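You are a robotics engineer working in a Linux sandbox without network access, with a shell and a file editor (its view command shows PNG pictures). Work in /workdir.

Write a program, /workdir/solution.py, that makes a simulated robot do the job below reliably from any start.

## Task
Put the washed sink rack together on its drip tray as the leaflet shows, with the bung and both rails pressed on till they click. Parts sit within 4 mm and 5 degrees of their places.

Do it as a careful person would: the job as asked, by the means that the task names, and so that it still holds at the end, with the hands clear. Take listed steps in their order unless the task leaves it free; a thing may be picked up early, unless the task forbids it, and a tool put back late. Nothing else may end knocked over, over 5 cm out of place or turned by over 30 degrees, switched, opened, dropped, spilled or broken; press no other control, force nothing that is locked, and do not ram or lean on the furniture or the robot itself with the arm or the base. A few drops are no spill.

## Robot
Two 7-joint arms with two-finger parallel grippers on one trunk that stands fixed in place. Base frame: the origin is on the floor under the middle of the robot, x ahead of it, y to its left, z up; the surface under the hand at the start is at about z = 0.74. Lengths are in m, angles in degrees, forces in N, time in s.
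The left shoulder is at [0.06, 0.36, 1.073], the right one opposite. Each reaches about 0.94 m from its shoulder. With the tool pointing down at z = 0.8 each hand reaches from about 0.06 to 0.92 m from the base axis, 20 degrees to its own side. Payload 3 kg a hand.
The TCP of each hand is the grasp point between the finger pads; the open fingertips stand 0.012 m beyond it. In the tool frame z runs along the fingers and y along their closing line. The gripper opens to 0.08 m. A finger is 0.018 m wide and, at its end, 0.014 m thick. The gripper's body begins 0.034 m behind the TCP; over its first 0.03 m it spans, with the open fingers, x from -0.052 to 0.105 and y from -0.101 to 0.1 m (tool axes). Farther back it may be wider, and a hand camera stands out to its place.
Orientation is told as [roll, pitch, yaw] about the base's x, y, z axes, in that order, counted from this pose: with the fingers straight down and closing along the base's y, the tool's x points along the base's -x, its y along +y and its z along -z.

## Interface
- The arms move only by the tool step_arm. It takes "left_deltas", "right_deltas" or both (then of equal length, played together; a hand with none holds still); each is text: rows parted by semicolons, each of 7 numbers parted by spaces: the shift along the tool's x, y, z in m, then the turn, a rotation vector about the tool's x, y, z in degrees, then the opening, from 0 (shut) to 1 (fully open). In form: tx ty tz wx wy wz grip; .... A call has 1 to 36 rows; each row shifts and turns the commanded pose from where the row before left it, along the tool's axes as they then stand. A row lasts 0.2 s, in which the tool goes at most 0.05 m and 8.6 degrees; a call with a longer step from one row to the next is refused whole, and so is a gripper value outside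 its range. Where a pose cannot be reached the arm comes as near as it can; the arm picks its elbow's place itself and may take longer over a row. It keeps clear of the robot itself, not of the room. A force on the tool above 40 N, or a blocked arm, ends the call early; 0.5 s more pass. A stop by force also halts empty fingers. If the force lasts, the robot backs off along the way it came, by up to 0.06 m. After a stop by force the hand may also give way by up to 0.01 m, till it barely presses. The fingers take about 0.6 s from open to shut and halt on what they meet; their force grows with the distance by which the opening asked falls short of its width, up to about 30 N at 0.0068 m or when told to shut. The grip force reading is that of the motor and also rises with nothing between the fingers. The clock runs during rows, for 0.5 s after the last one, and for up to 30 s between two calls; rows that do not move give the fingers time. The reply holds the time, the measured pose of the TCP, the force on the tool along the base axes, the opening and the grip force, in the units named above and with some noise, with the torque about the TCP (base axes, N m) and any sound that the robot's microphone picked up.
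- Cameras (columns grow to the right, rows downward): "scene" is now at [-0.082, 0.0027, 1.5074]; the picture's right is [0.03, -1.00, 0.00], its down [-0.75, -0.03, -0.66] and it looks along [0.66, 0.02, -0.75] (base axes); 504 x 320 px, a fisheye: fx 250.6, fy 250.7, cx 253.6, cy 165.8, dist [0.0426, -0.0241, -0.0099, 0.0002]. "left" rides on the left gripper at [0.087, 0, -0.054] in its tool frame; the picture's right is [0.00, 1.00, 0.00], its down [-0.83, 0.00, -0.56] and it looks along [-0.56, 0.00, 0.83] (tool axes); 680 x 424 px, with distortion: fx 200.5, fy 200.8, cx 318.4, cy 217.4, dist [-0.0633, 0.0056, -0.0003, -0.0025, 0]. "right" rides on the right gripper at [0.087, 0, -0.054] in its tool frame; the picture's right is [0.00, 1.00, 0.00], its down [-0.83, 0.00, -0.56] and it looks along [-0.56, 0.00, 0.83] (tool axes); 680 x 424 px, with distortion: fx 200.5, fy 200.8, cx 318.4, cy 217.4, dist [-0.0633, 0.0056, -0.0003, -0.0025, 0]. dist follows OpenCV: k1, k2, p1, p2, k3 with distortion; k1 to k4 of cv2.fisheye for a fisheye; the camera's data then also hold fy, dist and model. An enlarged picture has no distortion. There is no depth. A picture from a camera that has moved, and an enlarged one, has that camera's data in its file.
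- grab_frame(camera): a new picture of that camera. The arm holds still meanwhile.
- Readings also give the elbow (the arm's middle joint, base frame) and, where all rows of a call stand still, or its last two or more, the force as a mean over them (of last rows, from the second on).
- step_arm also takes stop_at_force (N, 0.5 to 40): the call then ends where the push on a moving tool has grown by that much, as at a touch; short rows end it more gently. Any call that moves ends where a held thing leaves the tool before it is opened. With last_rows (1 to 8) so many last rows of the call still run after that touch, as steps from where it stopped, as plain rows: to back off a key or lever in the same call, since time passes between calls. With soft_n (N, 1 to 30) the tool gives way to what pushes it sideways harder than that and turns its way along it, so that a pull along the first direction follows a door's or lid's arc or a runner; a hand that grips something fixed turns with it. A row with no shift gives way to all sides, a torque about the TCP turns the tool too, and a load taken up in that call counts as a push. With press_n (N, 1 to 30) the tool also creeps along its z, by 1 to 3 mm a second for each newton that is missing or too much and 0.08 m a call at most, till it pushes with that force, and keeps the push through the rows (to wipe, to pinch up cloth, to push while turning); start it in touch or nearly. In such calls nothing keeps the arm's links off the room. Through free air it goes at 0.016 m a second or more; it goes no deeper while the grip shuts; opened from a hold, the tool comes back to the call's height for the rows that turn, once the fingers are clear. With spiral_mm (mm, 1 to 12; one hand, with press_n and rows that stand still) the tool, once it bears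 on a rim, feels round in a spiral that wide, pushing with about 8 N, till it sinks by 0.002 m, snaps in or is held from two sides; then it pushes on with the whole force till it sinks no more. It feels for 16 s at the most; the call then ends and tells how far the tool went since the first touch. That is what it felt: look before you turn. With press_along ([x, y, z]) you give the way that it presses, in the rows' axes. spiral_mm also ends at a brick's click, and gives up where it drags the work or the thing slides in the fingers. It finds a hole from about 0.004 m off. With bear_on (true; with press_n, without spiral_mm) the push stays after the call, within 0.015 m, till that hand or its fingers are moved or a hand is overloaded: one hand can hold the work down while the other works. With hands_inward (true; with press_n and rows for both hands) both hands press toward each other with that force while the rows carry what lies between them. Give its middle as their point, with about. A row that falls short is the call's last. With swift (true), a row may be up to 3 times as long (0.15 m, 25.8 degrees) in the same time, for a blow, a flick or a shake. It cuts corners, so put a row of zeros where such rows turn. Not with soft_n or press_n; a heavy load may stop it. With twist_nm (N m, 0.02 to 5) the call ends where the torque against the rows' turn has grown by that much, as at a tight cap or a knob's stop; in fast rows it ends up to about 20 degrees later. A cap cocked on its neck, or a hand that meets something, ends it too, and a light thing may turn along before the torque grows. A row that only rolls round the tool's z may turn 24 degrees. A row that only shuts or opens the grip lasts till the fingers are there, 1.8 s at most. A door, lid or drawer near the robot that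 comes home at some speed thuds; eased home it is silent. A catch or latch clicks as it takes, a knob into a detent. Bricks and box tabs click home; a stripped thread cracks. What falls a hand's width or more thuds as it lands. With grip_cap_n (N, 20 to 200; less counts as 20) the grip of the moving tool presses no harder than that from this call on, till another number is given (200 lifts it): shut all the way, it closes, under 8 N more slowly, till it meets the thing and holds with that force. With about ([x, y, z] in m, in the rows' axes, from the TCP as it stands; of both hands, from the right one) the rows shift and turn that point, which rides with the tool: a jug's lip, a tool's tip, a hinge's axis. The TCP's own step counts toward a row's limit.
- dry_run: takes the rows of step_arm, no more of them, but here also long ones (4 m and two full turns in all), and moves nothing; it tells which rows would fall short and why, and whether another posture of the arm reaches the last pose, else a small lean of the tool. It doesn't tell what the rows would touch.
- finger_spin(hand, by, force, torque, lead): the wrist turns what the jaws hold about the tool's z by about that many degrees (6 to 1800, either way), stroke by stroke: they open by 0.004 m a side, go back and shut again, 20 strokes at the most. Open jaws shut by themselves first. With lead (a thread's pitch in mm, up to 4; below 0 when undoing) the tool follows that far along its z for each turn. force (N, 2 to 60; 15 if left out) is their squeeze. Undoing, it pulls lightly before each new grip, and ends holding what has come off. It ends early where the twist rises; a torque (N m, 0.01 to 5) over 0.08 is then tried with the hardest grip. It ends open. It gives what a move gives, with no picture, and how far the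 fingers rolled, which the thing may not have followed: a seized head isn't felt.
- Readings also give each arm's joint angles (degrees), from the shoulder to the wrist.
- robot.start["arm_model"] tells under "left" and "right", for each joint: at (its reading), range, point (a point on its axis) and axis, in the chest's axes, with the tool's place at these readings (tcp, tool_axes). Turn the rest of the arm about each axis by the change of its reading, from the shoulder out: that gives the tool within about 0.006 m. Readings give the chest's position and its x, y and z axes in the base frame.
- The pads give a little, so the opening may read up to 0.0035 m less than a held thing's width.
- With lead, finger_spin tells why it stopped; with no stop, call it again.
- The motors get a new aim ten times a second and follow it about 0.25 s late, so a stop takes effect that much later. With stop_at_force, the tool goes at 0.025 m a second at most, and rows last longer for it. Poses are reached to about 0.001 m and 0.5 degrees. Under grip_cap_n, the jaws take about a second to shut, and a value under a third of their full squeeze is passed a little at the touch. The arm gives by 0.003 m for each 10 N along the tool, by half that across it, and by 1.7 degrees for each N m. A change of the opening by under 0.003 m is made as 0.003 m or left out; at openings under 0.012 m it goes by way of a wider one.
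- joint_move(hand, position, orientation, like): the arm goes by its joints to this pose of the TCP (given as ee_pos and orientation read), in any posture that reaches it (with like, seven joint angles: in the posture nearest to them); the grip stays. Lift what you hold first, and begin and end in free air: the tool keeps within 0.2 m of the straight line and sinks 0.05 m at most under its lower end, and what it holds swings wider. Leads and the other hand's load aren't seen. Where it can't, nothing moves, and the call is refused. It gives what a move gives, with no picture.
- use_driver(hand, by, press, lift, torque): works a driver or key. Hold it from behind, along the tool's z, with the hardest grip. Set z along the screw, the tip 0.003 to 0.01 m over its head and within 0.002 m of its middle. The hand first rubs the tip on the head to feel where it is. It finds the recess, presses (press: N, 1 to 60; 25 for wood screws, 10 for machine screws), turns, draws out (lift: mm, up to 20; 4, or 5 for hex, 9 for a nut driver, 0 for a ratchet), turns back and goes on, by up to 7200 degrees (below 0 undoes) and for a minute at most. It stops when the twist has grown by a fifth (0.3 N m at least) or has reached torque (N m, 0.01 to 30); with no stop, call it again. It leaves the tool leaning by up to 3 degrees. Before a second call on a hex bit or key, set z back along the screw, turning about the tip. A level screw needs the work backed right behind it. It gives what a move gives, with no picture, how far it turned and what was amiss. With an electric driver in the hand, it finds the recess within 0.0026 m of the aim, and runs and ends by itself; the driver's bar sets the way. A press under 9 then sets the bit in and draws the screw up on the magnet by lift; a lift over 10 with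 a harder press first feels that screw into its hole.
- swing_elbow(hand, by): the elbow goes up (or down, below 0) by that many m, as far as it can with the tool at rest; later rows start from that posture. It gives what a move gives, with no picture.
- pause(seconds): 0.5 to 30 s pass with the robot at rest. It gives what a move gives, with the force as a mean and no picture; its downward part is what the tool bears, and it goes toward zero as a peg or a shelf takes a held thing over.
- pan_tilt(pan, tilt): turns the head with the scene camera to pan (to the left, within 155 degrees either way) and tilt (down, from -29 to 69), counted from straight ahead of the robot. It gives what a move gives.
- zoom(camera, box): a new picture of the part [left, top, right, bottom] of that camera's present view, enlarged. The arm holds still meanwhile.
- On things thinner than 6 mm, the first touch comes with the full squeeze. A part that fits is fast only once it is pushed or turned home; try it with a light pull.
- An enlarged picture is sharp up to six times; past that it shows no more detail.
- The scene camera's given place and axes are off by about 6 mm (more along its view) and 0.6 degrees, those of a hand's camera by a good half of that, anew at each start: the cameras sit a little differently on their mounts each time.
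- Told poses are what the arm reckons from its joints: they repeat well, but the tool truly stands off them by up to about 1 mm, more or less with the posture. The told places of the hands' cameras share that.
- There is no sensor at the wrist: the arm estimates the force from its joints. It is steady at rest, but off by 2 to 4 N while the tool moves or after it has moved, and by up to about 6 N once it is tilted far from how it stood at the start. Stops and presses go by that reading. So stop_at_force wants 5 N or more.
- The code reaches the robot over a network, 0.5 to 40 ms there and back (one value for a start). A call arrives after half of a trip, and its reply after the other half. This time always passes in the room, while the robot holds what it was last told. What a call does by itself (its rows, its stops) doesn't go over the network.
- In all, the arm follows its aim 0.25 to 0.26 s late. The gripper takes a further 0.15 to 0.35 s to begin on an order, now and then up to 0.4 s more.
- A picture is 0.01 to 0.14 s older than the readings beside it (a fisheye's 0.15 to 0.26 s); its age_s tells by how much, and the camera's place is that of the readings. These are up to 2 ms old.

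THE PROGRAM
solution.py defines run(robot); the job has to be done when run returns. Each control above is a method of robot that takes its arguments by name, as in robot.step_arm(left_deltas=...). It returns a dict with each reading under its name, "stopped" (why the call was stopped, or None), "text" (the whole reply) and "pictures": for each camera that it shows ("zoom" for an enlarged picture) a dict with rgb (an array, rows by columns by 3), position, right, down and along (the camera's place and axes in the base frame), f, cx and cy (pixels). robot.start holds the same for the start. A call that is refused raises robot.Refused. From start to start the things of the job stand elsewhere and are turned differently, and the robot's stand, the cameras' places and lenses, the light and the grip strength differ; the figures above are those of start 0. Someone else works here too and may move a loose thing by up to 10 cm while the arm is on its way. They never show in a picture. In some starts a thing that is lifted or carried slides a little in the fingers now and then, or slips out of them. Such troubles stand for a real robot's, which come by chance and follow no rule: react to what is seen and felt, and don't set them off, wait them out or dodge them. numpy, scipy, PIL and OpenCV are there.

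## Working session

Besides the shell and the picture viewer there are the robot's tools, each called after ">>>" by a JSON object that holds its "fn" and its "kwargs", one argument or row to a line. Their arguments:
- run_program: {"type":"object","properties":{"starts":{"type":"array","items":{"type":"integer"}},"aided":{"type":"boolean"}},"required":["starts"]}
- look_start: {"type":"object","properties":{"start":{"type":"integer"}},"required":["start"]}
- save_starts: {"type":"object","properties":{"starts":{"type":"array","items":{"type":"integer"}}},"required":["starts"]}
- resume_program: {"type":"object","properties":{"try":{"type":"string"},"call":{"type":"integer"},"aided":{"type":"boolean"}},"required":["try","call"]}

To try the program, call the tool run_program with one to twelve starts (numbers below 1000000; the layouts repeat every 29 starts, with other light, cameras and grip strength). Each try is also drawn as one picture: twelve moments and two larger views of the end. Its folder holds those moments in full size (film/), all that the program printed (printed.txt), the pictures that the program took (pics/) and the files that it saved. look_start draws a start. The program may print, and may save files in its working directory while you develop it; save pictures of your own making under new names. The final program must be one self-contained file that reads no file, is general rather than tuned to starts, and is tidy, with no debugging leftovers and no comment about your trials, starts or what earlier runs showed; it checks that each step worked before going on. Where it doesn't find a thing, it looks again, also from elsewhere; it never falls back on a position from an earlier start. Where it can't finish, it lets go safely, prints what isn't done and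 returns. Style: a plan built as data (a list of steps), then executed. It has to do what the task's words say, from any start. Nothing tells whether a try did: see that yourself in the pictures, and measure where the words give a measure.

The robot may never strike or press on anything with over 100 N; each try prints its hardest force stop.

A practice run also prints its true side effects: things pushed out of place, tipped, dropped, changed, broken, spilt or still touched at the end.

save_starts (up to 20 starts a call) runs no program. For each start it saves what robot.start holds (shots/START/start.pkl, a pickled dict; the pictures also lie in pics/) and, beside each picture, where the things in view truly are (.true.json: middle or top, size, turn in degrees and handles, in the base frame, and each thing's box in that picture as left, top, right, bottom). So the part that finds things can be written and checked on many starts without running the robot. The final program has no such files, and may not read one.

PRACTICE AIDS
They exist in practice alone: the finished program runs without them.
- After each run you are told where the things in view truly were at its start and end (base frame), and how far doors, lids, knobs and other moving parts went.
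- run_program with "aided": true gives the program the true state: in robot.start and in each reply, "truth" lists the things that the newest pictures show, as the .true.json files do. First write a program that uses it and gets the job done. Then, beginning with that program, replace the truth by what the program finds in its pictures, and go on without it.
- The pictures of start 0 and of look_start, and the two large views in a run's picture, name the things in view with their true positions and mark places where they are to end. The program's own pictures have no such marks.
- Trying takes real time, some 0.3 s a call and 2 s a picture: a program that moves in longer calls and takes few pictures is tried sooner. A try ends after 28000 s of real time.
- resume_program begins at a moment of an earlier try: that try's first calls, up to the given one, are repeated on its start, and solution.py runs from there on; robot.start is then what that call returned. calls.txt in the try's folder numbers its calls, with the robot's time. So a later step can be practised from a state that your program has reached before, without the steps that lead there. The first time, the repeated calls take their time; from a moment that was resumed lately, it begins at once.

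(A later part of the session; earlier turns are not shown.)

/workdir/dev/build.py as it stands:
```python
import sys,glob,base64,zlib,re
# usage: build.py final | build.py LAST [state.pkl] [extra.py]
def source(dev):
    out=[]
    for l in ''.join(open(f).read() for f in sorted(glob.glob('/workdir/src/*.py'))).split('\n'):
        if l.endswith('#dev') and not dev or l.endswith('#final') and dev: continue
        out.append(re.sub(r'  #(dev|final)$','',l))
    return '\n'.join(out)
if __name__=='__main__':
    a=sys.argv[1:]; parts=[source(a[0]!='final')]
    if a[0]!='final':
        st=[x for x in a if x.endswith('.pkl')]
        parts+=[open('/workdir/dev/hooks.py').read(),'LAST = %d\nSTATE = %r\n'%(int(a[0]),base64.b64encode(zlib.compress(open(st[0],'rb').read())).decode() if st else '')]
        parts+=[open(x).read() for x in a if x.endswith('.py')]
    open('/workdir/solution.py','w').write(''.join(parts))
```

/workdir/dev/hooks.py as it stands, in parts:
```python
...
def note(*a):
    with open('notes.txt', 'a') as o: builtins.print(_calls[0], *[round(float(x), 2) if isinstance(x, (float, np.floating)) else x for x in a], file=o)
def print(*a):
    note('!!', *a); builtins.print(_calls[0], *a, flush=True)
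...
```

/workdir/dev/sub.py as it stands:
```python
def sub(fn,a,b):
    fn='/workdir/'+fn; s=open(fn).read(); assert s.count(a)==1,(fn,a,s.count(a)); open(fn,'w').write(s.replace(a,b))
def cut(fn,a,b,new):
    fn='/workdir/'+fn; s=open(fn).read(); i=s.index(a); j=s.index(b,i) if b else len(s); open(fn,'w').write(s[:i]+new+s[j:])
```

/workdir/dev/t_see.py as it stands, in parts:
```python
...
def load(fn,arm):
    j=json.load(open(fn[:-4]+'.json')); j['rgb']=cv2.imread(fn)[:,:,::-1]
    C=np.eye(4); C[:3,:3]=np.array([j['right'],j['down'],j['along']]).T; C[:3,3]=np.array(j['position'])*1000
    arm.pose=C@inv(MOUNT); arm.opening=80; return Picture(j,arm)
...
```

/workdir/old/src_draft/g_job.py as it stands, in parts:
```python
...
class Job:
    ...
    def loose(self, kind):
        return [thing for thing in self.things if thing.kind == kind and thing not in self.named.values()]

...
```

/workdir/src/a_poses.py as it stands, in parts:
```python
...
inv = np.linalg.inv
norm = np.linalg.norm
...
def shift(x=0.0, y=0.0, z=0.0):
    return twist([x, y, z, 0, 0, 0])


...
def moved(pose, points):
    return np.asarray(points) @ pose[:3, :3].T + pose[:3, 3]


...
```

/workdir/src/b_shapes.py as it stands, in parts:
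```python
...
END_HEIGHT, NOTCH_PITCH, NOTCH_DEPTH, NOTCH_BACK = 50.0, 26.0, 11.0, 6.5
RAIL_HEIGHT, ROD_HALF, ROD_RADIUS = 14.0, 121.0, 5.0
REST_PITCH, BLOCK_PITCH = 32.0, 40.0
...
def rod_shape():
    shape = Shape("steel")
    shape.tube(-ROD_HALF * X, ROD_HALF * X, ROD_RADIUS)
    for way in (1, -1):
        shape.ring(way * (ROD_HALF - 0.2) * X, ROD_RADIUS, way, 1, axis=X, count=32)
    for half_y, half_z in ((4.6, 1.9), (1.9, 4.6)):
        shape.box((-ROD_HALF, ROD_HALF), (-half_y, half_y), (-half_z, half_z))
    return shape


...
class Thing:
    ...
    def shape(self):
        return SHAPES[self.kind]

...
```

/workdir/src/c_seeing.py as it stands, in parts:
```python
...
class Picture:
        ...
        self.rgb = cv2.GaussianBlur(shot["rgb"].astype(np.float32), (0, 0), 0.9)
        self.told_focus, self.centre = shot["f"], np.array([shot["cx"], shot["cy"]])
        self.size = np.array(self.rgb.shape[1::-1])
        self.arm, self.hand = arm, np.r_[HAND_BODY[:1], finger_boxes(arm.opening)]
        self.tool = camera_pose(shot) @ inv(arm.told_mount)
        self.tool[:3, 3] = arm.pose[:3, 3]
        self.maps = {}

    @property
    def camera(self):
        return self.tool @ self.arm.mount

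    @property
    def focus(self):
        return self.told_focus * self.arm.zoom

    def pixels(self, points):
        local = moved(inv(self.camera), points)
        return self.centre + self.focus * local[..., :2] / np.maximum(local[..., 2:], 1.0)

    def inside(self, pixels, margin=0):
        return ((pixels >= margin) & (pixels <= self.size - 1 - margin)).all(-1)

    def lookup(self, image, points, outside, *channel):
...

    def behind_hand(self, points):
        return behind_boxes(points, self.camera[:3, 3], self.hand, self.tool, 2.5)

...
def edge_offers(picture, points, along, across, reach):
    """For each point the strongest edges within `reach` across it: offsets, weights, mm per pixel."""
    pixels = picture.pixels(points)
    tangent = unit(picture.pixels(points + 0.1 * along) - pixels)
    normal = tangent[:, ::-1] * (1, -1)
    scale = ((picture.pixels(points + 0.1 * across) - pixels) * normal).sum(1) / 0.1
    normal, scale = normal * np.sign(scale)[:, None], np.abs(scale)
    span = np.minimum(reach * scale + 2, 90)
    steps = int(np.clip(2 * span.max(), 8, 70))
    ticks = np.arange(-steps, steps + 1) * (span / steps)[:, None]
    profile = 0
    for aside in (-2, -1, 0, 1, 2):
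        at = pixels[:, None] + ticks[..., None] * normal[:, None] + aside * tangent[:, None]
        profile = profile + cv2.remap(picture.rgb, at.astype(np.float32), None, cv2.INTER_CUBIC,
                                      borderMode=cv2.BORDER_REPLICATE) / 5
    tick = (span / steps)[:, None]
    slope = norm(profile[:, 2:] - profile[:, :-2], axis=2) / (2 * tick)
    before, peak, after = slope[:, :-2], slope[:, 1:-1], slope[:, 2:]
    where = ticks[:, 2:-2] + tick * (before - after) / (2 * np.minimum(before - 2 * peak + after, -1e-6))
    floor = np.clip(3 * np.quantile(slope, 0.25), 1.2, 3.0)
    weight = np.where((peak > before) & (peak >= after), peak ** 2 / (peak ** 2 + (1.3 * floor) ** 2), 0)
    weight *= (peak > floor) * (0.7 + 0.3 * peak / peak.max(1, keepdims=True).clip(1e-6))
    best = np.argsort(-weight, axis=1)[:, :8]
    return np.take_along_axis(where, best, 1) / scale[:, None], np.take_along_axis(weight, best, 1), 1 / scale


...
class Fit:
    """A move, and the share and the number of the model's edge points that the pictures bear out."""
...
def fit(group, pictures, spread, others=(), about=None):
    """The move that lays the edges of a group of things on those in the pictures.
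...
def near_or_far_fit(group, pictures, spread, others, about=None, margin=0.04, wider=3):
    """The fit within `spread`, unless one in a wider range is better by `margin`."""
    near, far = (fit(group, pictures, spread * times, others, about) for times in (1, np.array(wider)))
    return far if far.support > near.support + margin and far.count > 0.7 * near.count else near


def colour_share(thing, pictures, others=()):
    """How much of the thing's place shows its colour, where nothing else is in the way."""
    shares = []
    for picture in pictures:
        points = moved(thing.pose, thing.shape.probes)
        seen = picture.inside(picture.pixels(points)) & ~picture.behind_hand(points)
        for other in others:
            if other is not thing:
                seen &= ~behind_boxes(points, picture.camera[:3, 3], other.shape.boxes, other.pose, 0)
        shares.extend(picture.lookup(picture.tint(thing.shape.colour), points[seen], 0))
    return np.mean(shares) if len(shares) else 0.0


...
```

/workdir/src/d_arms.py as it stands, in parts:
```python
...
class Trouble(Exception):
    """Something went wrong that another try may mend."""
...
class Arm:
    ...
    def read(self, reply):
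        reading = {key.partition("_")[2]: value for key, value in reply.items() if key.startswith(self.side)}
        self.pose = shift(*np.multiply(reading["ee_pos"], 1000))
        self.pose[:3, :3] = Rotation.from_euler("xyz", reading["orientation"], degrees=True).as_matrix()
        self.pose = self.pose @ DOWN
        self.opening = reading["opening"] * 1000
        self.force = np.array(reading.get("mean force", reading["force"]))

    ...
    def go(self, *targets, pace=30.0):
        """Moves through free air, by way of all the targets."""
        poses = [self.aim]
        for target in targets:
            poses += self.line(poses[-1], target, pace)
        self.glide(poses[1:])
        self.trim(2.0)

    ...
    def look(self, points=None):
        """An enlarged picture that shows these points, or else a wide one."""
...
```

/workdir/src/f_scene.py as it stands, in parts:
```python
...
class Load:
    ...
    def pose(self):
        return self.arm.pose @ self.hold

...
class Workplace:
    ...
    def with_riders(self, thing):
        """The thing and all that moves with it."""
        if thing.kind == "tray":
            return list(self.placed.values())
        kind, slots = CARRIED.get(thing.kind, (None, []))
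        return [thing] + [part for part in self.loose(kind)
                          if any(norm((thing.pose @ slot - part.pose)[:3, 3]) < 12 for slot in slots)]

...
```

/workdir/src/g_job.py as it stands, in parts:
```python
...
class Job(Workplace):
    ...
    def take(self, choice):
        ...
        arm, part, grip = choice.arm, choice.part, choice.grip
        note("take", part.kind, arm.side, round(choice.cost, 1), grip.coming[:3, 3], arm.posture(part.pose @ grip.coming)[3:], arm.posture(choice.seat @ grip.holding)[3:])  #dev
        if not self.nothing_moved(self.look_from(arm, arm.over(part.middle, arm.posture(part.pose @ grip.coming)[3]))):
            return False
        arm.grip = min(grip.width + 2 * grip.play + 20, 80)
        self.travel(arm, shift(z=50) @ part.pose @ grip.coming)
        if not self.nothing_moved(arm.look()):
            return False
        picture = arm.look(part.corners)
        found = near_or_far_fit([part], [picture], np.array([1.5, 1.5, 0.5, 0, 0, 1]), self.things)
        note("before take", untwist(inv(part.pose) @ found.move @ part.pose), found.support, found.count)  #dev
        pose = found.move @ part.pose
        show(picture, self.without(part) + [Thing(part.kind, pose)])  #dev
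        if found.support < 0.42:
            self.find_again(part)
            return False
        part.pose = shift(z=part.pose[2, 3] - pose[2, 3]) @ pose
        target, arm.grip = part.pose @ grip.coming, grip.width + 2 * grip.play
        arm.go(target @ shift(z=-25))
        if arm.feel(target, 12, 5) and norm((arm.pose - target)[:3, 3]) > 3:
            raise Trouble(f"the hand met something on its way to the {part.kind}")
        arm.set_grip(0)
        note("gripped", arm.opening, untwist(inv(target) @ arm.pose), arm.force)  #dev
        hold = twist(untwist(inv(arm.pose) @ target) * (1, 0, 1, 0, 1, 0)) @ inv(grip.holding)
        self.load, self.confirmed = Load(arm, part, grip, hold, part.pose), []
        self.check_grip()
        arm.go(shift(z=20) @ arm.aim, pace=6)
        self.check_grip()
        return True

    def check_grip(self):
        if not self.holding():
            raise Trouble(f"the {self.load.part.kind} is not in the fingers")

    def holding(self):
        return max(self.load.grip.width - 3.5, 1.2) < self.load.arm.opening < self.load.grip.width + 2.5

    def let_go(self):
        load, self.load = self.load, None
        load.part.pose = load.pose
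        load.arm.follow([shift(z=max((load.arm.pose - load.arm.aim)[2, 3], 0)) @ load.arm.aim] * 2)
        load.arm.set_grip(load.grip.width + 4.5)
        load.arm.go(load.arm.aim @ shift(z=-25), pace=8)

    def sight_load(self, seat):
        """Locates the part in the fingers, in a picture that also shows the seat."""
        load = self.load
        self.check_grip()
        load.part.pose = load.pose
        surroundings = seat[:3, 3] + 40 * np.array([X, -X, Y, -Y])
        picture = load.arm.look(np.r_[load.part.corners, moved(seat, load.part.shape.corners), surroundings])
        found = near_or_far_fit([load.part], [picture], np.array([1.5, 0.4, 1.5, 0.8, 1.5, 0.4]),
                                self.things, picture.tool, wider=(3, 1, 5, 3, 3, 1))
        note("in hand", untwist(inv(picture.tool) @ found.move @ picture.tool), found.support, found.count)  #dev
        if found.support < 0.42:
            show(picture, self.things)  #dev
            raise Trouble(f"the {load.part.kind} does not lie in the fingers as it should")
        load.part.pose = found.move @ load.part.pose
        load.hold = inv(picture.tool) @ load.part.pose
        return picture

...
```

```bash
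cd /workdir && python3 dev/t_end.py 022_start3 022_start4 022_start5 022_start6 022_start7 022_start9 020_start0 020_start1 020_start2 && cat > /tmp/ev.py <<'EOF'
import pickle,numpy as np
rows=pickle.load(open('/tmp/ends.pkl','rb'))
def first(steps,slope,lo=-12,hi=12):
    noise=np.median(slope[(steps<lo)&(steps>lo-12)])
    thr=max(3*noise,5)
    pk=(slope[1:-1]>slope[:-2])&(slope[1:-1]>=slope[2:])&(slope[1:-1]>thr)&(steps[1:-1]>lo)&(steps[1:-1]<hi)
    i=np.flatnonzero(pk)+1
    return noise,[(round(steps[k],1),int(slope[k])) for k in i[:3]]
for run,n,what,(steps,slope,col,way,px) in rows:
    if what=='after': continue
    no,f=first(steps,slope)
    print(run,n,what,'%.1f'%no,f)
EOF
python3 /tmp/ev.py | sed 's/np.float64//g'
```

```text
022_start3 109 before 1.1 [((-0.2), 40)]
022_start3 125 before 0.9 [((7.0), 65)]
022_start3 131 in 1.1 []
022_start3 138 in 1.4 []
022_start3 149 before 0.9 [((-0.2), 38)]
022_start3 155 in 2.6 [((-0.2), 32), ((0.6), 41)]
022_start3 169 before 0.9 [((-0.2), 48)]
022_start3 175 in 2.6 [((-0.4), 24), ((0.6), 34)]
022_start3 189 before 0.9 [((-0.2), 51)]
022_start3 195 in 2.3 [((-1.0), 11), ((-0.2), 34), ((0.8), 24)]
022_start3 209 before 0.9 [((-0.2), 45)]
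022_start3 215 in 2.9 [((-0.2), 26), ((0.6), 26)]
022_start3 230 before 0.8 [((-0.2), 51)]
022_start3 237 in 2.8 [((-1.0), 35), ((-0.2), 41), ((1.0), 23)]
022_start3 252 before 0.9 [((-0.2), 57)]
022_start3 259 in 2.6 [((-1.0), 29), ((-0.2), 41), ((1.4), 27)]
022_start4 110 before 1.7 [((-0.2), 49), ((0.8), 40)]
022_start4 116 in 1.7 [((-0.2), 43), ((0.8), 64)]
022_start4 130 before 1.5 [((-0.2), 45), ((0.8), 35)]
022_start4 136 in 3.5 [((-0.2), 38), ((0.8), 52), ((2.2), 61)]
022_start4 151 before 1.5 [((-0.2), 49), ((0.8), 39)]
022_start4 157 in 3.7 [((-1.0), 45), ((-0.0), 57), ((1.4), 37)]
022_start4 172 before 1.6 [((-0.2), 41), ((0.8), 35)]
022_start4 178 in 2.9 [((-8.8), 10), ((-0.2), 18), ((0.8), 57)]
022_start4 192 before 1.4 [((-0.2), 54), ((0.8), 35)]
022_start4 198 in 3.4 [((-0.2), 46), ((0.8), 55), ((2.2), 34)]
022_start4 212 before 2.5 [((-0.2), 59), ((0.8), 26)]
022_start4 218 in 3.1 [((-0.2), 37), ((0.8), 53), ((2.4), 38)]
022_start4 233 before 2.0 [((-0.2), 84), ((3.0), 6)]
022_start4 239 in 3.0 [((-1.0), 27), ((-0.0), 55), ((2.2), 45)]
022_start5 127 before 1.1 [((-0.2), 58)]
022_start5 133 in 1.3 [((-1.2), 38), ((-0.2), 50), ((2.4), 54)]
022_start5 147 before 1.0 [((-0.2), 54)]
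022_start5 154 in 3.2 [((-3.6), 41), ((-2.8), 46), ((-0.2), 55)]
022_start5 161 in 3.2 [((-3.8), 67), ((-0.2), 37), ((0.8), 20)]
022_start5 173 before 1.1 [((-0.2), 49)]
022_start5 179 in 2.9 [((-1.0), 41), ((-0.0), 63), ((1.8), 50)]
022_start5 193 before 1.2 [((-0.2), 39), ((0.6), 27)]
022_start5 199 in 2.4 [((-4.6), 24), ((-3.6), 49), ((-0.6), 50)]
022_start5 204 in 2.9 [((-10.8), 9), ((-4.4), 48), ((-3.6), 44)]
022_start5 216 before 1.3 [((-0.2), 32), ((0.8), 47)]
022_start5 222 in 3.0 [((-1.0), 42), ((-0.0), 49), ((3.4), 69)]
022_start5 237 before 1.3 [((-0.2), 27), ((0.8), 48)]
022_start5 243 in 2.5 [((-1.2), 30), ((-0.0), 44), ((2.2), 46)]
022_start5 257 before 1.2 [((-1.0), 28), ((0.2), 62)]
022_start5 263 in 2.7 [((-1.2), 40), ((-0.2), 49), ((3.0), 43)]
022_start6 108 before 2.4 [((-0.2), 48)]
022_start6 114 in 1.7 [((-0.2), 19)]
022_start6 129 before 2.1 [((-0.2), 36)]
022_start6 135 in 2.8 [((-0.2), 26), ((0.6), 48)]
022_start6 149 before 1.7 [((-0.2), 45)]
022_start6 155 in 2.4 [((-0.2), 20), ((0.6), 29)]
022_start6 169 before 1.5 [((-0.2), 40)]
022_start6 175 in 1.9 [((-0.2), 17), ((1.0), 42)]
022_start6 190 before 1.6 [((-0.2), 61)]
022_start6 196 in 1.7 [((-0.2), 33), ((0.8), 53)]
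022_start6 211 before 1.6 [((0.6), 55)]
022_start6 217 in 1.8 [((-0.2), 20), ((0.8), 42)]
022_start6 232 before 1.3 [((-0.2), 30), ((0.8), 58)]
022_start6 238 in 2.0 [((-1.0), 18), ((-0.0), 44)]
022_start7 110 before 1.7 [((-0.2), 46), ((0.6), 29)]
022_start7 116 in 2.1 [((-1.0), 29), ((-0.0), 46)]
022_start7 130 before 1.3 [((-0.2), 38), ((0.6), 29)]
022_start7 137 in 3.3 [((-1.0), 33), ((-0.0), 48), ((1.6), 25)]
022_start7 151 before 1.8 [((-0.2), 48), ((0.8), 24)]
022_start7 157 in 3.1 [((-0.6), 39), ((0.4), 49), ((1.8), 23)]
022_start7 171 before 1.7 [((-0.2), 57), ((0.8), 23)]
022_start7 177 in 3.0 [((-9.2), 9), ((-8.0), 12), ((-0.4), 26)]
022_start7 193 before 1.4 [((-0.2), 84)]
022_start7 200 in 3.5 [((-0.2), 38), ((0.6), 48)]
022_start7 215 before 1.6 [((-0.2), 74)]
022_start7 221 in 3.2 [((-10.2), 11), ((-0.8), 18), ((0.2), 47)]
022_start7 236 before 1.4 [((-0.2), 51), ((0.8), 28)]
022_start7 242 in 3.2 [((-0.2), 24), ((0.8), 51), ((1.8), 57)]
022_start9 104 before 1.0 [((-0.2), 28), ((0.8), 23)]
022_start9 110 in 1.3 [((-1.4), 37), ((-0.2), 53), ((3.8), 54)]
022_start9 123 before 1.2 [((-0.0), 26), ((1.0), 24)]
022_start9 129 in 2.4 [((-1.2), 39), ((-0.0), 43), ((3.2), 48)]
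022_start9 142 before 1.1 [((-0.2), 27), ((0.8), 24)]
022_start9 148 in 2.7 [((-1.2), 44), ((-0.0), 49), ((3.4), 47)]
022_start9 162 before 1.0 [((-0.2), 28), ((0.8), 26)]
022_start9 168 in 2.2 [((-1.4), 24), ((-0.0), 52), ((3.0), 47)]
022_start9 183 before 1.1 [((-0.0), 32), ((0.8), 21)]
022_start9 189 in 2.2 [((-1.4), 27), ((-0.0), 48), ((3.4), 44)]
022_start9 203 before 1.2 [((-1.4), 14), ((-0.2), 32)]
022_start9 210 in 2.5 [((-1.4), 46), ((-0.0), 74), ((1.0), 40)]
022_start9 225 before 1.1 [((-1.4), 33), ((-0.2), 63)]
022_start9 231 in 2.6 [((-1.4), 47), ((-0.2), 71), ((0.8), 43)]
020_start0 111 before 2.1 [((-0.2), 46), ((0.6), 27)]
020_start0 117 in 3.0 [((-0.2), 30), ((0.6), 40)]
020_start0 127 before 2.4 [((-0.2), 57), ((0.8), 19)]
020_start0 134 in 4.2 [((-0.2), 33), ((0.6), 38)]
020_start0 144 before 2.3 [((-0.2), 58)]
020_start0 151 in 4.2 [((-0.4), 37), ((0.4), 34)]
020_start0 161 before 2.4 [((-0.2), 57)]
020_start0 167 in 3.9 [((-11.6), 13), ((-11.0), 14), ((-10.4), 14)]
020_start0 177 before 2.3 [((-0.2), 49), ((0.8), 44)]
020_start0 183 in 4.0 [((-0.2), 33), ((0.6), 41)]
020_start0 193 before 2.2 [((-0.2), 40), ((0.8), 49)]
020_start0 199 in 4.1 [((-1.0), 41), ((-0.2), 42)]
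020_start0 210 before 2.2 [((-1.0), 33), ((-0.2), 56)]
020_start0 216 in 4.2 [((-1.0), 39), ((-0.0), 40)]
020_start1 96 before 1.2 [((-0.2), 30), ((0.8), 29)]
020_start1 102 in 1.5 [((-0.2), 32), ((0.8), 51)]
020_start1 113 before 1.2 [((-0.2), 33), ((0.8), 30)]
020_start1 119 in 3.0 [((-0.2), 33), ((0.8), 40), ((2.4), 39)]
020_start1 129 before 1.4 [((-0.2), 32), ((0.8), 31)]
020_start1 136 in 3.7 [((-0.2), 38), ((0.8), 48), ((2.6), 21)]
020_start1 147 before 1.4 [((-0.2), 28), ((0.8), 26)]
020_start1 153 in 2.7 [((-0.8), 16), ((-0.0), 40), ((2.2), 34)]
020_start1 164 before 1.0 [((-0.2), 39), ((0.8), 59)]
020_start1 172 in 3.3 [((-1.0), 41), ((-0.2), 42), ((1.6), 10)]
020_start1 183 before 1.4 [((-1.2), 23), ((-0.2), 65)]
020_start1 190 in 2.9 [((-1.2), 34), ((-0.2), 45), ((3.4), 21)]
020_start1 201 before 1.2 [((-0.2), 28), ((0.8), 56)]
020_start1 208 in 3.4 [((-1.0), 45), ((-0.2), 42), ((2.2), 29)]
020_start1 212 in 2.4 [((-9.8), 26), ((-8.4), 17), ((-5.0), 15)]
020_start2 94 before 1.0 [((-0.2), 47)]
020_start2 100 in 1.3 [((-0.4), 34), ((0.6), 54)]
020_start2 110 before 1.0 [((-0.2), 57), ((0.8), 24)]
020_start2 117 in 2.6 [((-1.0), 26), ((-0.2), 46)]
020_start2 127 before 0.8 [((-0.2), 57)]
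020_start2 133 in 2.5 [((-0.2), 32), ((0.8), 54)]
020_start2 144 before 1.0 [((-0.2), 53)]
020_start2 150 in 2.3 [((-0.2), 29), ((0.8), 48)]
020_start2 160 before 1.1 [((-0.2), 64), ((0.8), 39)]
020_start2 166 in 2.3 [((-0.2), 37), ((0.8), 47)]
020_start2 176 before 1.2 [((-0.2), 43), ((0.8), 51)]
020_start2 182 in 2.5 [((-0.2), 30), ((0.8), 48)]
020_start2 192 before 1.0 [((-0.2), 42), ((0.8), 51)]
020_start2 198 in 2.7 [((-0.2), 31), ((0.8), 50)]
```

```bash
cd /workdir && cat > /tmp/ev.py <<'EOF'
import pickle,numpy as np
from numpy.linalg import norm
rows=pickle.load(open('/tmp/ends.pkl','rb'))
for run,n,what,(steps,slope,col,way,px) in rows:
    if what=='after': continue
    s=norm(col[4:]-col[:-4],axis=2)
    out=[]
    for slope in (np.median(s,1),np.quantile(s,.25,axis=1)):
        pk=(slope[1:-1]>slope[:-2])&(slope[1:-1]>=slope[2:])&(slope[1:-1]>0.25*slope.max())
        i=np.flatnonzero(pk)+1
        k=i[0]
        inner=slope[steps<steps[k]-2.2]
        out.append('max %3d inner %4.1f first %5.1f (%3d)'%(slope.max(),inner.max() if len(inner) else -1,steps[k],slope[k]))
    print(run[4:],n,what[:2],' | '.join(out))
EOF
python3 /tmp/ev.py | sed 's/np.float64//g' | awk '{ if ($7>6 || $9<-1.5 || $9>0.3 || $7<0) print }'
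```

```text
start3 125 be max  45 inner  2.2 first   7.0 ( 45) | max  25 inner  1.3 first   7.0 ( 24)
start3 131 in max   2 inner -1.0 first -24.4 (  0) | max   1 inner -1.0 first -23.8 (  0)
start3 138 in max   2 inner -1.0 first -24.2 (  1) | max   1 inner -1.0 first -23.4 (  0)
start4 178 in max  97 inner  5.0 first   0.8 ( 56) | max  91 inner  2.0 first   0.8 ( 48)
start5 154 in max  53 inner  5.1 first  -3.8 ( 23) | max  45 inner  3.6 first  -3.8 ( 22)
start5 161 in max  71 inner  5.6 first  -3.8 ( 71) | max   8 inner  2.0 first -18.2 (  2)
start5 199 in max  79 inner  2.6 first  -3.6 ( 46) | max  77 inner  1.7 first  -3.6 ( 31)
start5 204 in max  70 inner  4.9 first  -4.4 ( 53) | max  66 inner  2.8 first  -3.6 ( 22)
start6 114 in max   8 inner -1.0 first -23.4 (  2) | max   2 inner -1.0 first -24.0 (  1)
start6 211 be max  62 inner  2.6 first   0.6 ( 62) | max  43 inner  1.7 first  -0.2 ( 19)
start7 177 in max  76 inner  6.1 first  -0.4 ( 20) | max  52 inner  3.2 first   0.6 ( 40)
start9 203 be max   8 inner  1.7 first -14.2 (  3) | max   2 inner -1.0 first -24.4 (  0)
start9 210 in max  88 inner  2.6 first  -1.6 ( 31) | max  65 inner  1.7 first  -1.4 ( 26)
start0 117 in max  36 inner  6.0 first   0.6 ( 36) | max  33 inner  3.4 first  -0.2 ( 11)
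start0 134 in max  37 inner  8.8 first  -0.4 ( 19) | max  35 inner  4.7 first  -0.2 ( 16)
start0 151 in max  32 inner  6.2 first  -0.4 ( 18) | max  31 inner  4.2 first  -0.2 ( 14)
start0 167 in max  43 inner  7.5 first  -1.0 ( 16) | max  36 inner  6.2 first  -1.2 ( 10)
start0 183 in max  39 inner  6.4 first  -0.2 ( 16) | max  38 inner  3.6 first   0.6 ( 38)
start0 216 in max  40 inner  6.6 first  -1.0 ( 14) | max  38 inner  4.1 first  -0.2 ( 38)
start1 212 in max  77 inner  7.9 first  -1.2 ( 77) | max  14 inner  2.5 first  -4.6 (  3)
```

```bash
cd /workdir && ls runs/022_start4 | grep -v '^[opt]_' ; python3 - <<'EOF'
import json
for t in json.load(open('/workdir/shots/0/pics/000_scene.true.json'))['things']: print(t['name'],t.get('size'),t['centre'])
EOF
grep -n "rod" -A12 runs/022_start4/notes.txt | sed -n 1,60p
```

```text
calls.txt
film
film.png
notes.txt
pics
printed.txt
replies.txt
solution.py
state_00_call22.pkl
state_01_call44.pkl
state_02_call64.pkl
state_03_call105.pkl
state_04_call125.pkl
state_05_call145.pkl
state_06_call166.pkl
state_07_call187.pkl
state_08_call207.pkl
state_09_call227.pkl
state_10_call248.pkl
state_11_call278.pkl
state_12_call299.pkl
state_13_call342.pkl
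state_14_call363.pkl
state_15_call384.pkl
state_16_call404.pkl
track.txt
rack end [0.024, 0.196, 0.06] [0.783, -0.142, 0.77]
rack end [0.024, 0.196, 0.06] [0.785, -0.186, 0.77]
rack rod [0.01, 0.01, 0.242] [0.691, 0.464, 0.759]
rack rod [0.01, 0.01, 0.242] [0.722, 0.456, 0.759]
rack rod [0.01, 0.01, 0.242] [0.753, 0.448, 0.759]
rack rod [0.01, 0.01, 0.242] [0.784, 0.44, 0.759]
rack rod [0.01, 0.01, 0.242] [0.815, 0.432, 0.759]
rack rod [0.01, 0.01, 0.242] [0.846, 0.424, 0.759]
rack rod [0.01, 0.01, 0.242] [0.877, 0.416, 0.759]
plate hoop [0.006, 0.084, 0.068] [0.936, -0.243, 0.778]
plate hoop [0.006, 0.084, 0.068] [0.941, -0.283, 0.778]
chopstick holder [0.05, 0.07, 0.09] [0.743, -0.258, 0.785]
cross divider [0.042, 0.062, 0.105] [0.717, -0.366, 0.792]
drain bung [0.026, 0.026, 0.025] [0.589, -0.198, 0.752]
clamp rail [0.024, 0.2, 0.014] [0.546, 0.204, 0.747]
clamp rail [0.024, 0.2, 0.014] [0.608, 0.033, 0.747]
95:105 == rod 1
96:105 take rod left 0.8 [30.  0.  0.] [-80.2  -0.    0.    0. ] [-90.1  -0.  -16.    0. ]
97-107   sees tray 0.5 [1.1 1.5 0.4] 0.65 465 0.87
98-107   sees rail 1.0 [-0.3  0.   0.1] 0.77 157 0.96
99-107   sees rail 0.25 [0. 0. 0.] 0.0 0 0.0
100-107   sees rest 1.0 [-0.3 -0.1  0.1] 0.81 285 0.99
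101-109   sees rest 0.38 [ 1.7  0.2 -0. ] 0.72 119 0.99
102-110 before take [ 0.1 -1.4  0.1 -0.   0.   0.1] 0.76 171
103-113 gripped 9.1 [ 0.2  0.7  0.6 -0.1 -0.2  0.2] [ 0.8  1.3 -0.3]
104-116 in hand [ 0.3  0.3  0.1  0.  -0.   0.1] 0.88 85
105-116 rack [0.9 1.8 1.8] 0.14 [774.5 101. ] 0.64 176
106-116 base [-0.1 -0.   0.1] -0.0 0.82 91
107-121 down [ 0.1  0.4 -1.7] [ 0.9 -0.1 -1.4]
108-125 rack [0.3 0.2 1.8] 0.28 [775.  100.9] 0.68 148
--
110:125 == rod 2
111:125 take rod left 2.2 [30. -0.  6.] [-80.2  -0.    0.    0. ] [-89.6   0.3 -40.    0. ]
112-127   sees tray 0.5 [-0.   0.3  0.1] 0.6 529 0.93
113-127   sees rail 1.0 [-0.4  0.  -0. ] 0.83 167 0.98
114-127   sees rail 0.25 [0. 0. 0.] 0.0 0 0.0
115-127   sees rest 1.0 [ 1.3 -0.4 -0.1] 0.74 280 0.99
116-129   sees rail 0.25 [ 0. -0.  0.] 0.0 0 0.0
117-129   sees rest 0.5 [ 0.6  0.5 -0. ] 0.69 157 0.99
118-130 before take [ 0.3 -1.2  0.2  0.   0.  -0. ] 0.73 171
119-133 gripped 9.1 [ 0.2 -0.4 -1.2 -0.1  0.2 -0.1] [-0.3  0.3  0. ]
120-136 in hand [ 0.4  0.4  0.1 -0.2  0.   0.1] 0.8 87
121-136 rack [-1.2  0.1  1.1] -0.14 [773.7 101.1] 0.82 118
122-136 base [-0.   0.   0.1] -0.01 0.82 115
123-141 down [ 0.5  0.5 -0.9] [-0.3 -0.2  3.5]
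--
126:145 == rod 3
127:145 take rod left 2.1 [30. -0.  4.] [-80.3  -0.    0.    0. ] [-89.7   0.2 -40.    0. ]
128-147   sees tray 0.5 [ 0.1  0.1 -0.1] 0.65 454 1.0
129-147   sees rail 1.0 [0.2 0.3 0. ] 0.85 229 0.96
130-147   sees rail 0.25 [0. 0. 0.] 0.0 0 0.0
131-147   sees rest 1.0 [ 0.1  0.3 -0.1] 0.79 319 0.98
132-150   sees rail 0.25 [ 0.  0. -0.] 0.0 0 0.0
133-150   sees rest 0.62 [ 0.2 -0.1  0. ] 0.74 168 0.99
134-151 before take [-0.1 -1.2  0.2  0.   0.  -0.1] 0.83 171
135-154 gripped 8.7 [-0.1 -0.1 -0.3 -0.  -0.3 -0.1] [ 1.4 -0.3 -0.5]
136-157 in hand [ 1.3  0.3  0.  -0.1  0.   0.1] 0.8 90
137-157 rack [-0.4  0.1  1.2] -0.23 [773.  101.3] 0.86 130
138-157 base [-0.  -0.   0.1] -0.0 0.86 130
139-162 down [ 0.3 -0.8 -1. ] [-1.2  0.1  4. ]
--
142:166 == rod 4
143:166 take rod left 2.3 [30. -0.  8.] [-80.3  -0.    0.    0. ] [-90.   0. -32.   0.]
144-168   sees tray 0.5 [ 0.3 -0.3 -0. ] 0.64 401 1.0
145-168   sees rail 1.0 [ 0.  -0.   0.1] 0.88 266 0.99
146-168   sees rail 0.25 [0. 0. 0.] 0.0 0 0.0
147-168   sees rest 1.0 [ 0.3  0.1 -0. ] 0.75 297 0.97
148-171   sees rail 0.25 [ 0.  0. -0.] 0.0 0 0.0
149-171   sees rest 0.75 [ 0.1 -0.1  0. ] 0.72 209 0.99
150-172 before take [-0.2 -0.7  0.1 -0.   0.   0.1] 0.79 172
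151-175 gripped 8.7 [-0.1 -0.1 -0.   0.2 -0.  -0.1] [ 0.1  0.7 -1.1]
152-178 in hand [ 0.5  0.4  0.1 -0.2  0.   0.1] 0.83 88
153-178 rack [ 0.3 -0.4  0.2] -0.02 [773.  100.7] 0.73 249
154-178 base [-0.2  0.   0.3] 0.01 0.78 191
155-183 down [ 1.1 -0.1 -0.4] [ 0.2 -0.9  1.6]
--
```

```bash
cd /workdir && cat > /tmp/e2.py <<'EOF'
exec(open('/workdir/dev/sub.py').read())
sub('src/b_shapes.py','RAIL_HEIGHT, ROD_HALF, ROD_RADIUS = 14.0, 121.0, 5.0','RAIL_HEIGHT, ROD_HALF, ROD_RADIUS, ROD_CHAMFER = 14.0, 121.0, 5.0, 1.0')
sub('src/b_shapes.py','way * (ROD_HALF - 0.2) * X','way * (ROD_HALF - ROD_CHAMFER) * X')
sub('src/b_shapes.py','''    @property
    def cloud(self):
        return moved(self.pose, self.shape.cloud)''','''    @property
    def cloud(self):
        return moved(self.pose, self.shape.cloud)

    @property
    def extent(self):
        """What a picture of the thing should show; a rod may have slid along its axis."""
        return moved(self.pose, self.shape.corners * (1.2 if self.kind == "rod" else 1, 1, 1))''')
sub('src/c_seeing.py','''def colour_share(''','''def rod_slide(rod, picture):
    """The move along its axis that lays the rod's nearer end on the first edge across it, or None."""
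    eye = moved(inv(rod.pose), picture.camera[:3, 3])
    way, ticks = np.sign(eye[0]), np.arange(-25, 25, 0.2)
    angles = np.arctan2(eye[2], eye[1]) + np.radians(np.linspace(-45, 45, 9))
    arc = np.c_[np.full(9, way * (ROD_HALF - ROD_CHAMFER)), ROD_RADIUS * np.cos(angles), ROD_RADIUS * np.sin(angles)]
    colours = picture.sample(picture.pixels(moved(rod.pose, arc + way * ticks[:, None, None] * X)))
    slope = np.median(norm(colours[4:] - colours[:-4], axis=2), axis=1)
    peaks = np.flatnonzero((slope[:-1] > max(slope.max() / 4, 11)) & (slope[:-1] >= slope[1:]))
    return shift(*way * ticks[peaks[0] + 2] * rod.pose[:3, 0]) if len(peaks) else None


def locate(part, picture, spread, others, about=None, wider=3):
    """Fits one part in a close picture."""
    found = near_or_far_fit([part], [picture], spread, others, about, wider=wider)
    if part.kind != "rod":
        return found
    slide = rod_slide(Thing("rod", found.move @ part.pose), picture)
    note("  slide", None if slide is None else slide[:3, 3])  #dev
    return Fit(found.move) if slide is None else Fit(slide @ found.move, found.support, found.count)


def colour_share(''')
sub('src/c_seeing.py','''    def behind_hand(self''','''    def sample(self, pixels):
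        return cv2.remap(self.rgb, pixels.astype(np.float32), None, cv2.INTER_CUBIC, borderMode=cv2.BORDER_REPLICATE)

    def behind_hand(self''')
sub('src/c_seeing.py','''    profile = 0
    for aside in (-2, -1, 0, 1, 2):
        at = pixels[:, None] + ticks[..., None] * normal[:, None] + aside * tangent[:, None]
        profile = profile + cv2.remap(picture.rgb, at.astype(np.float32), None, cv2.INTER_CUBIC,
                                      borderMode=cv2.BORDER_REPLICATE) / 5
''','''    lines = pixels[:, None] + ticks[..., None] * normal[:, None]
    profile = np.mean([picture.sample(lines + aside * tangent[:, None]) for aside in range(-2, 3)], axis=0)
''')
sub('src/g_job.py','''        picture = arm.look(part.corners)
        found = near_or_far_fit([part], [picture], np.array([1.5, 1.5, 0.5, 0, 0, 1]), self.things)''','''        picture = arm.look(part.extent)
        found = locate(part, picture, np.array([1.5, 1.5, 0.5, 0, 0, 1]), self.things)''')
sub('src/g_job.py','''np.r_[load.part.corners, moved(seat, load.part.shape.corners), surroundings])
        found = near_or_far_fit([load.part], [picture], np.array([1.5, 0.4, 1.5, 0.8, 1.5, 0.4]),
                                self.things, picture.tool, wider=(3, 1, 5, 3, 3, 1))''','''np.r_[load.part.extent, moved(seat, load.part.shape.corners), surroundings])
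        found = locate(load.part, picture, np.array([1.5, 0.4, 1.5, 0.8, 1.5, 0.4]), self.things,
                       picture.tool, wider=(3, 1, 5, 3, 3, 1))''')
EOF
python3 /tmp/e2.py && python3 dev/build.py 16 && python3 -c "import solution"
```

```text
(no output)
```

```bash
cd /workdir && cat > /tmp/e3.py <<'EOF'
exec(open('/workdir/dev/sub.py').read())
sub('src/g_job.py','''        arm.go(shift(z=20) @ arm.aim, pace=6)
        self.check_grip()
        return True
''','''        arm.go(shift(z=20) @ arm.aim, pace=6)
        self.check_grip()
        for block in self.loose("block"):
            if part in self.with_riders(block):
                self.check_left_behind(block)
        return True

    def check_left_behind(self, block):
        """A hoop that jams in its block lifts the block too."""
        load = self.load
        load.part.pose = load.pose
        picture = load.arm.look(block.corners)
        flat, free = (fit([block], [picture], np.array(spread), self.things)
                      for spread in ((1, 1, 0.4, 0, 0, 0.8), (3, 3, 6, 5, 2, 2)))
        rise = (moved(free.move, block.corners) - block.corners)[:, 2].max()
        note("block", flat.support, free.support, rise)  #dev
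        if free.support > flat.support + 0.2 and rise > 4:
            raise Trouble("the hoop jams in its block")
''')
EOF
python3 /tmp/e3.py && python3 dev/build.py 16 && python3 -c "import solution"
```

```text
(no output)
```

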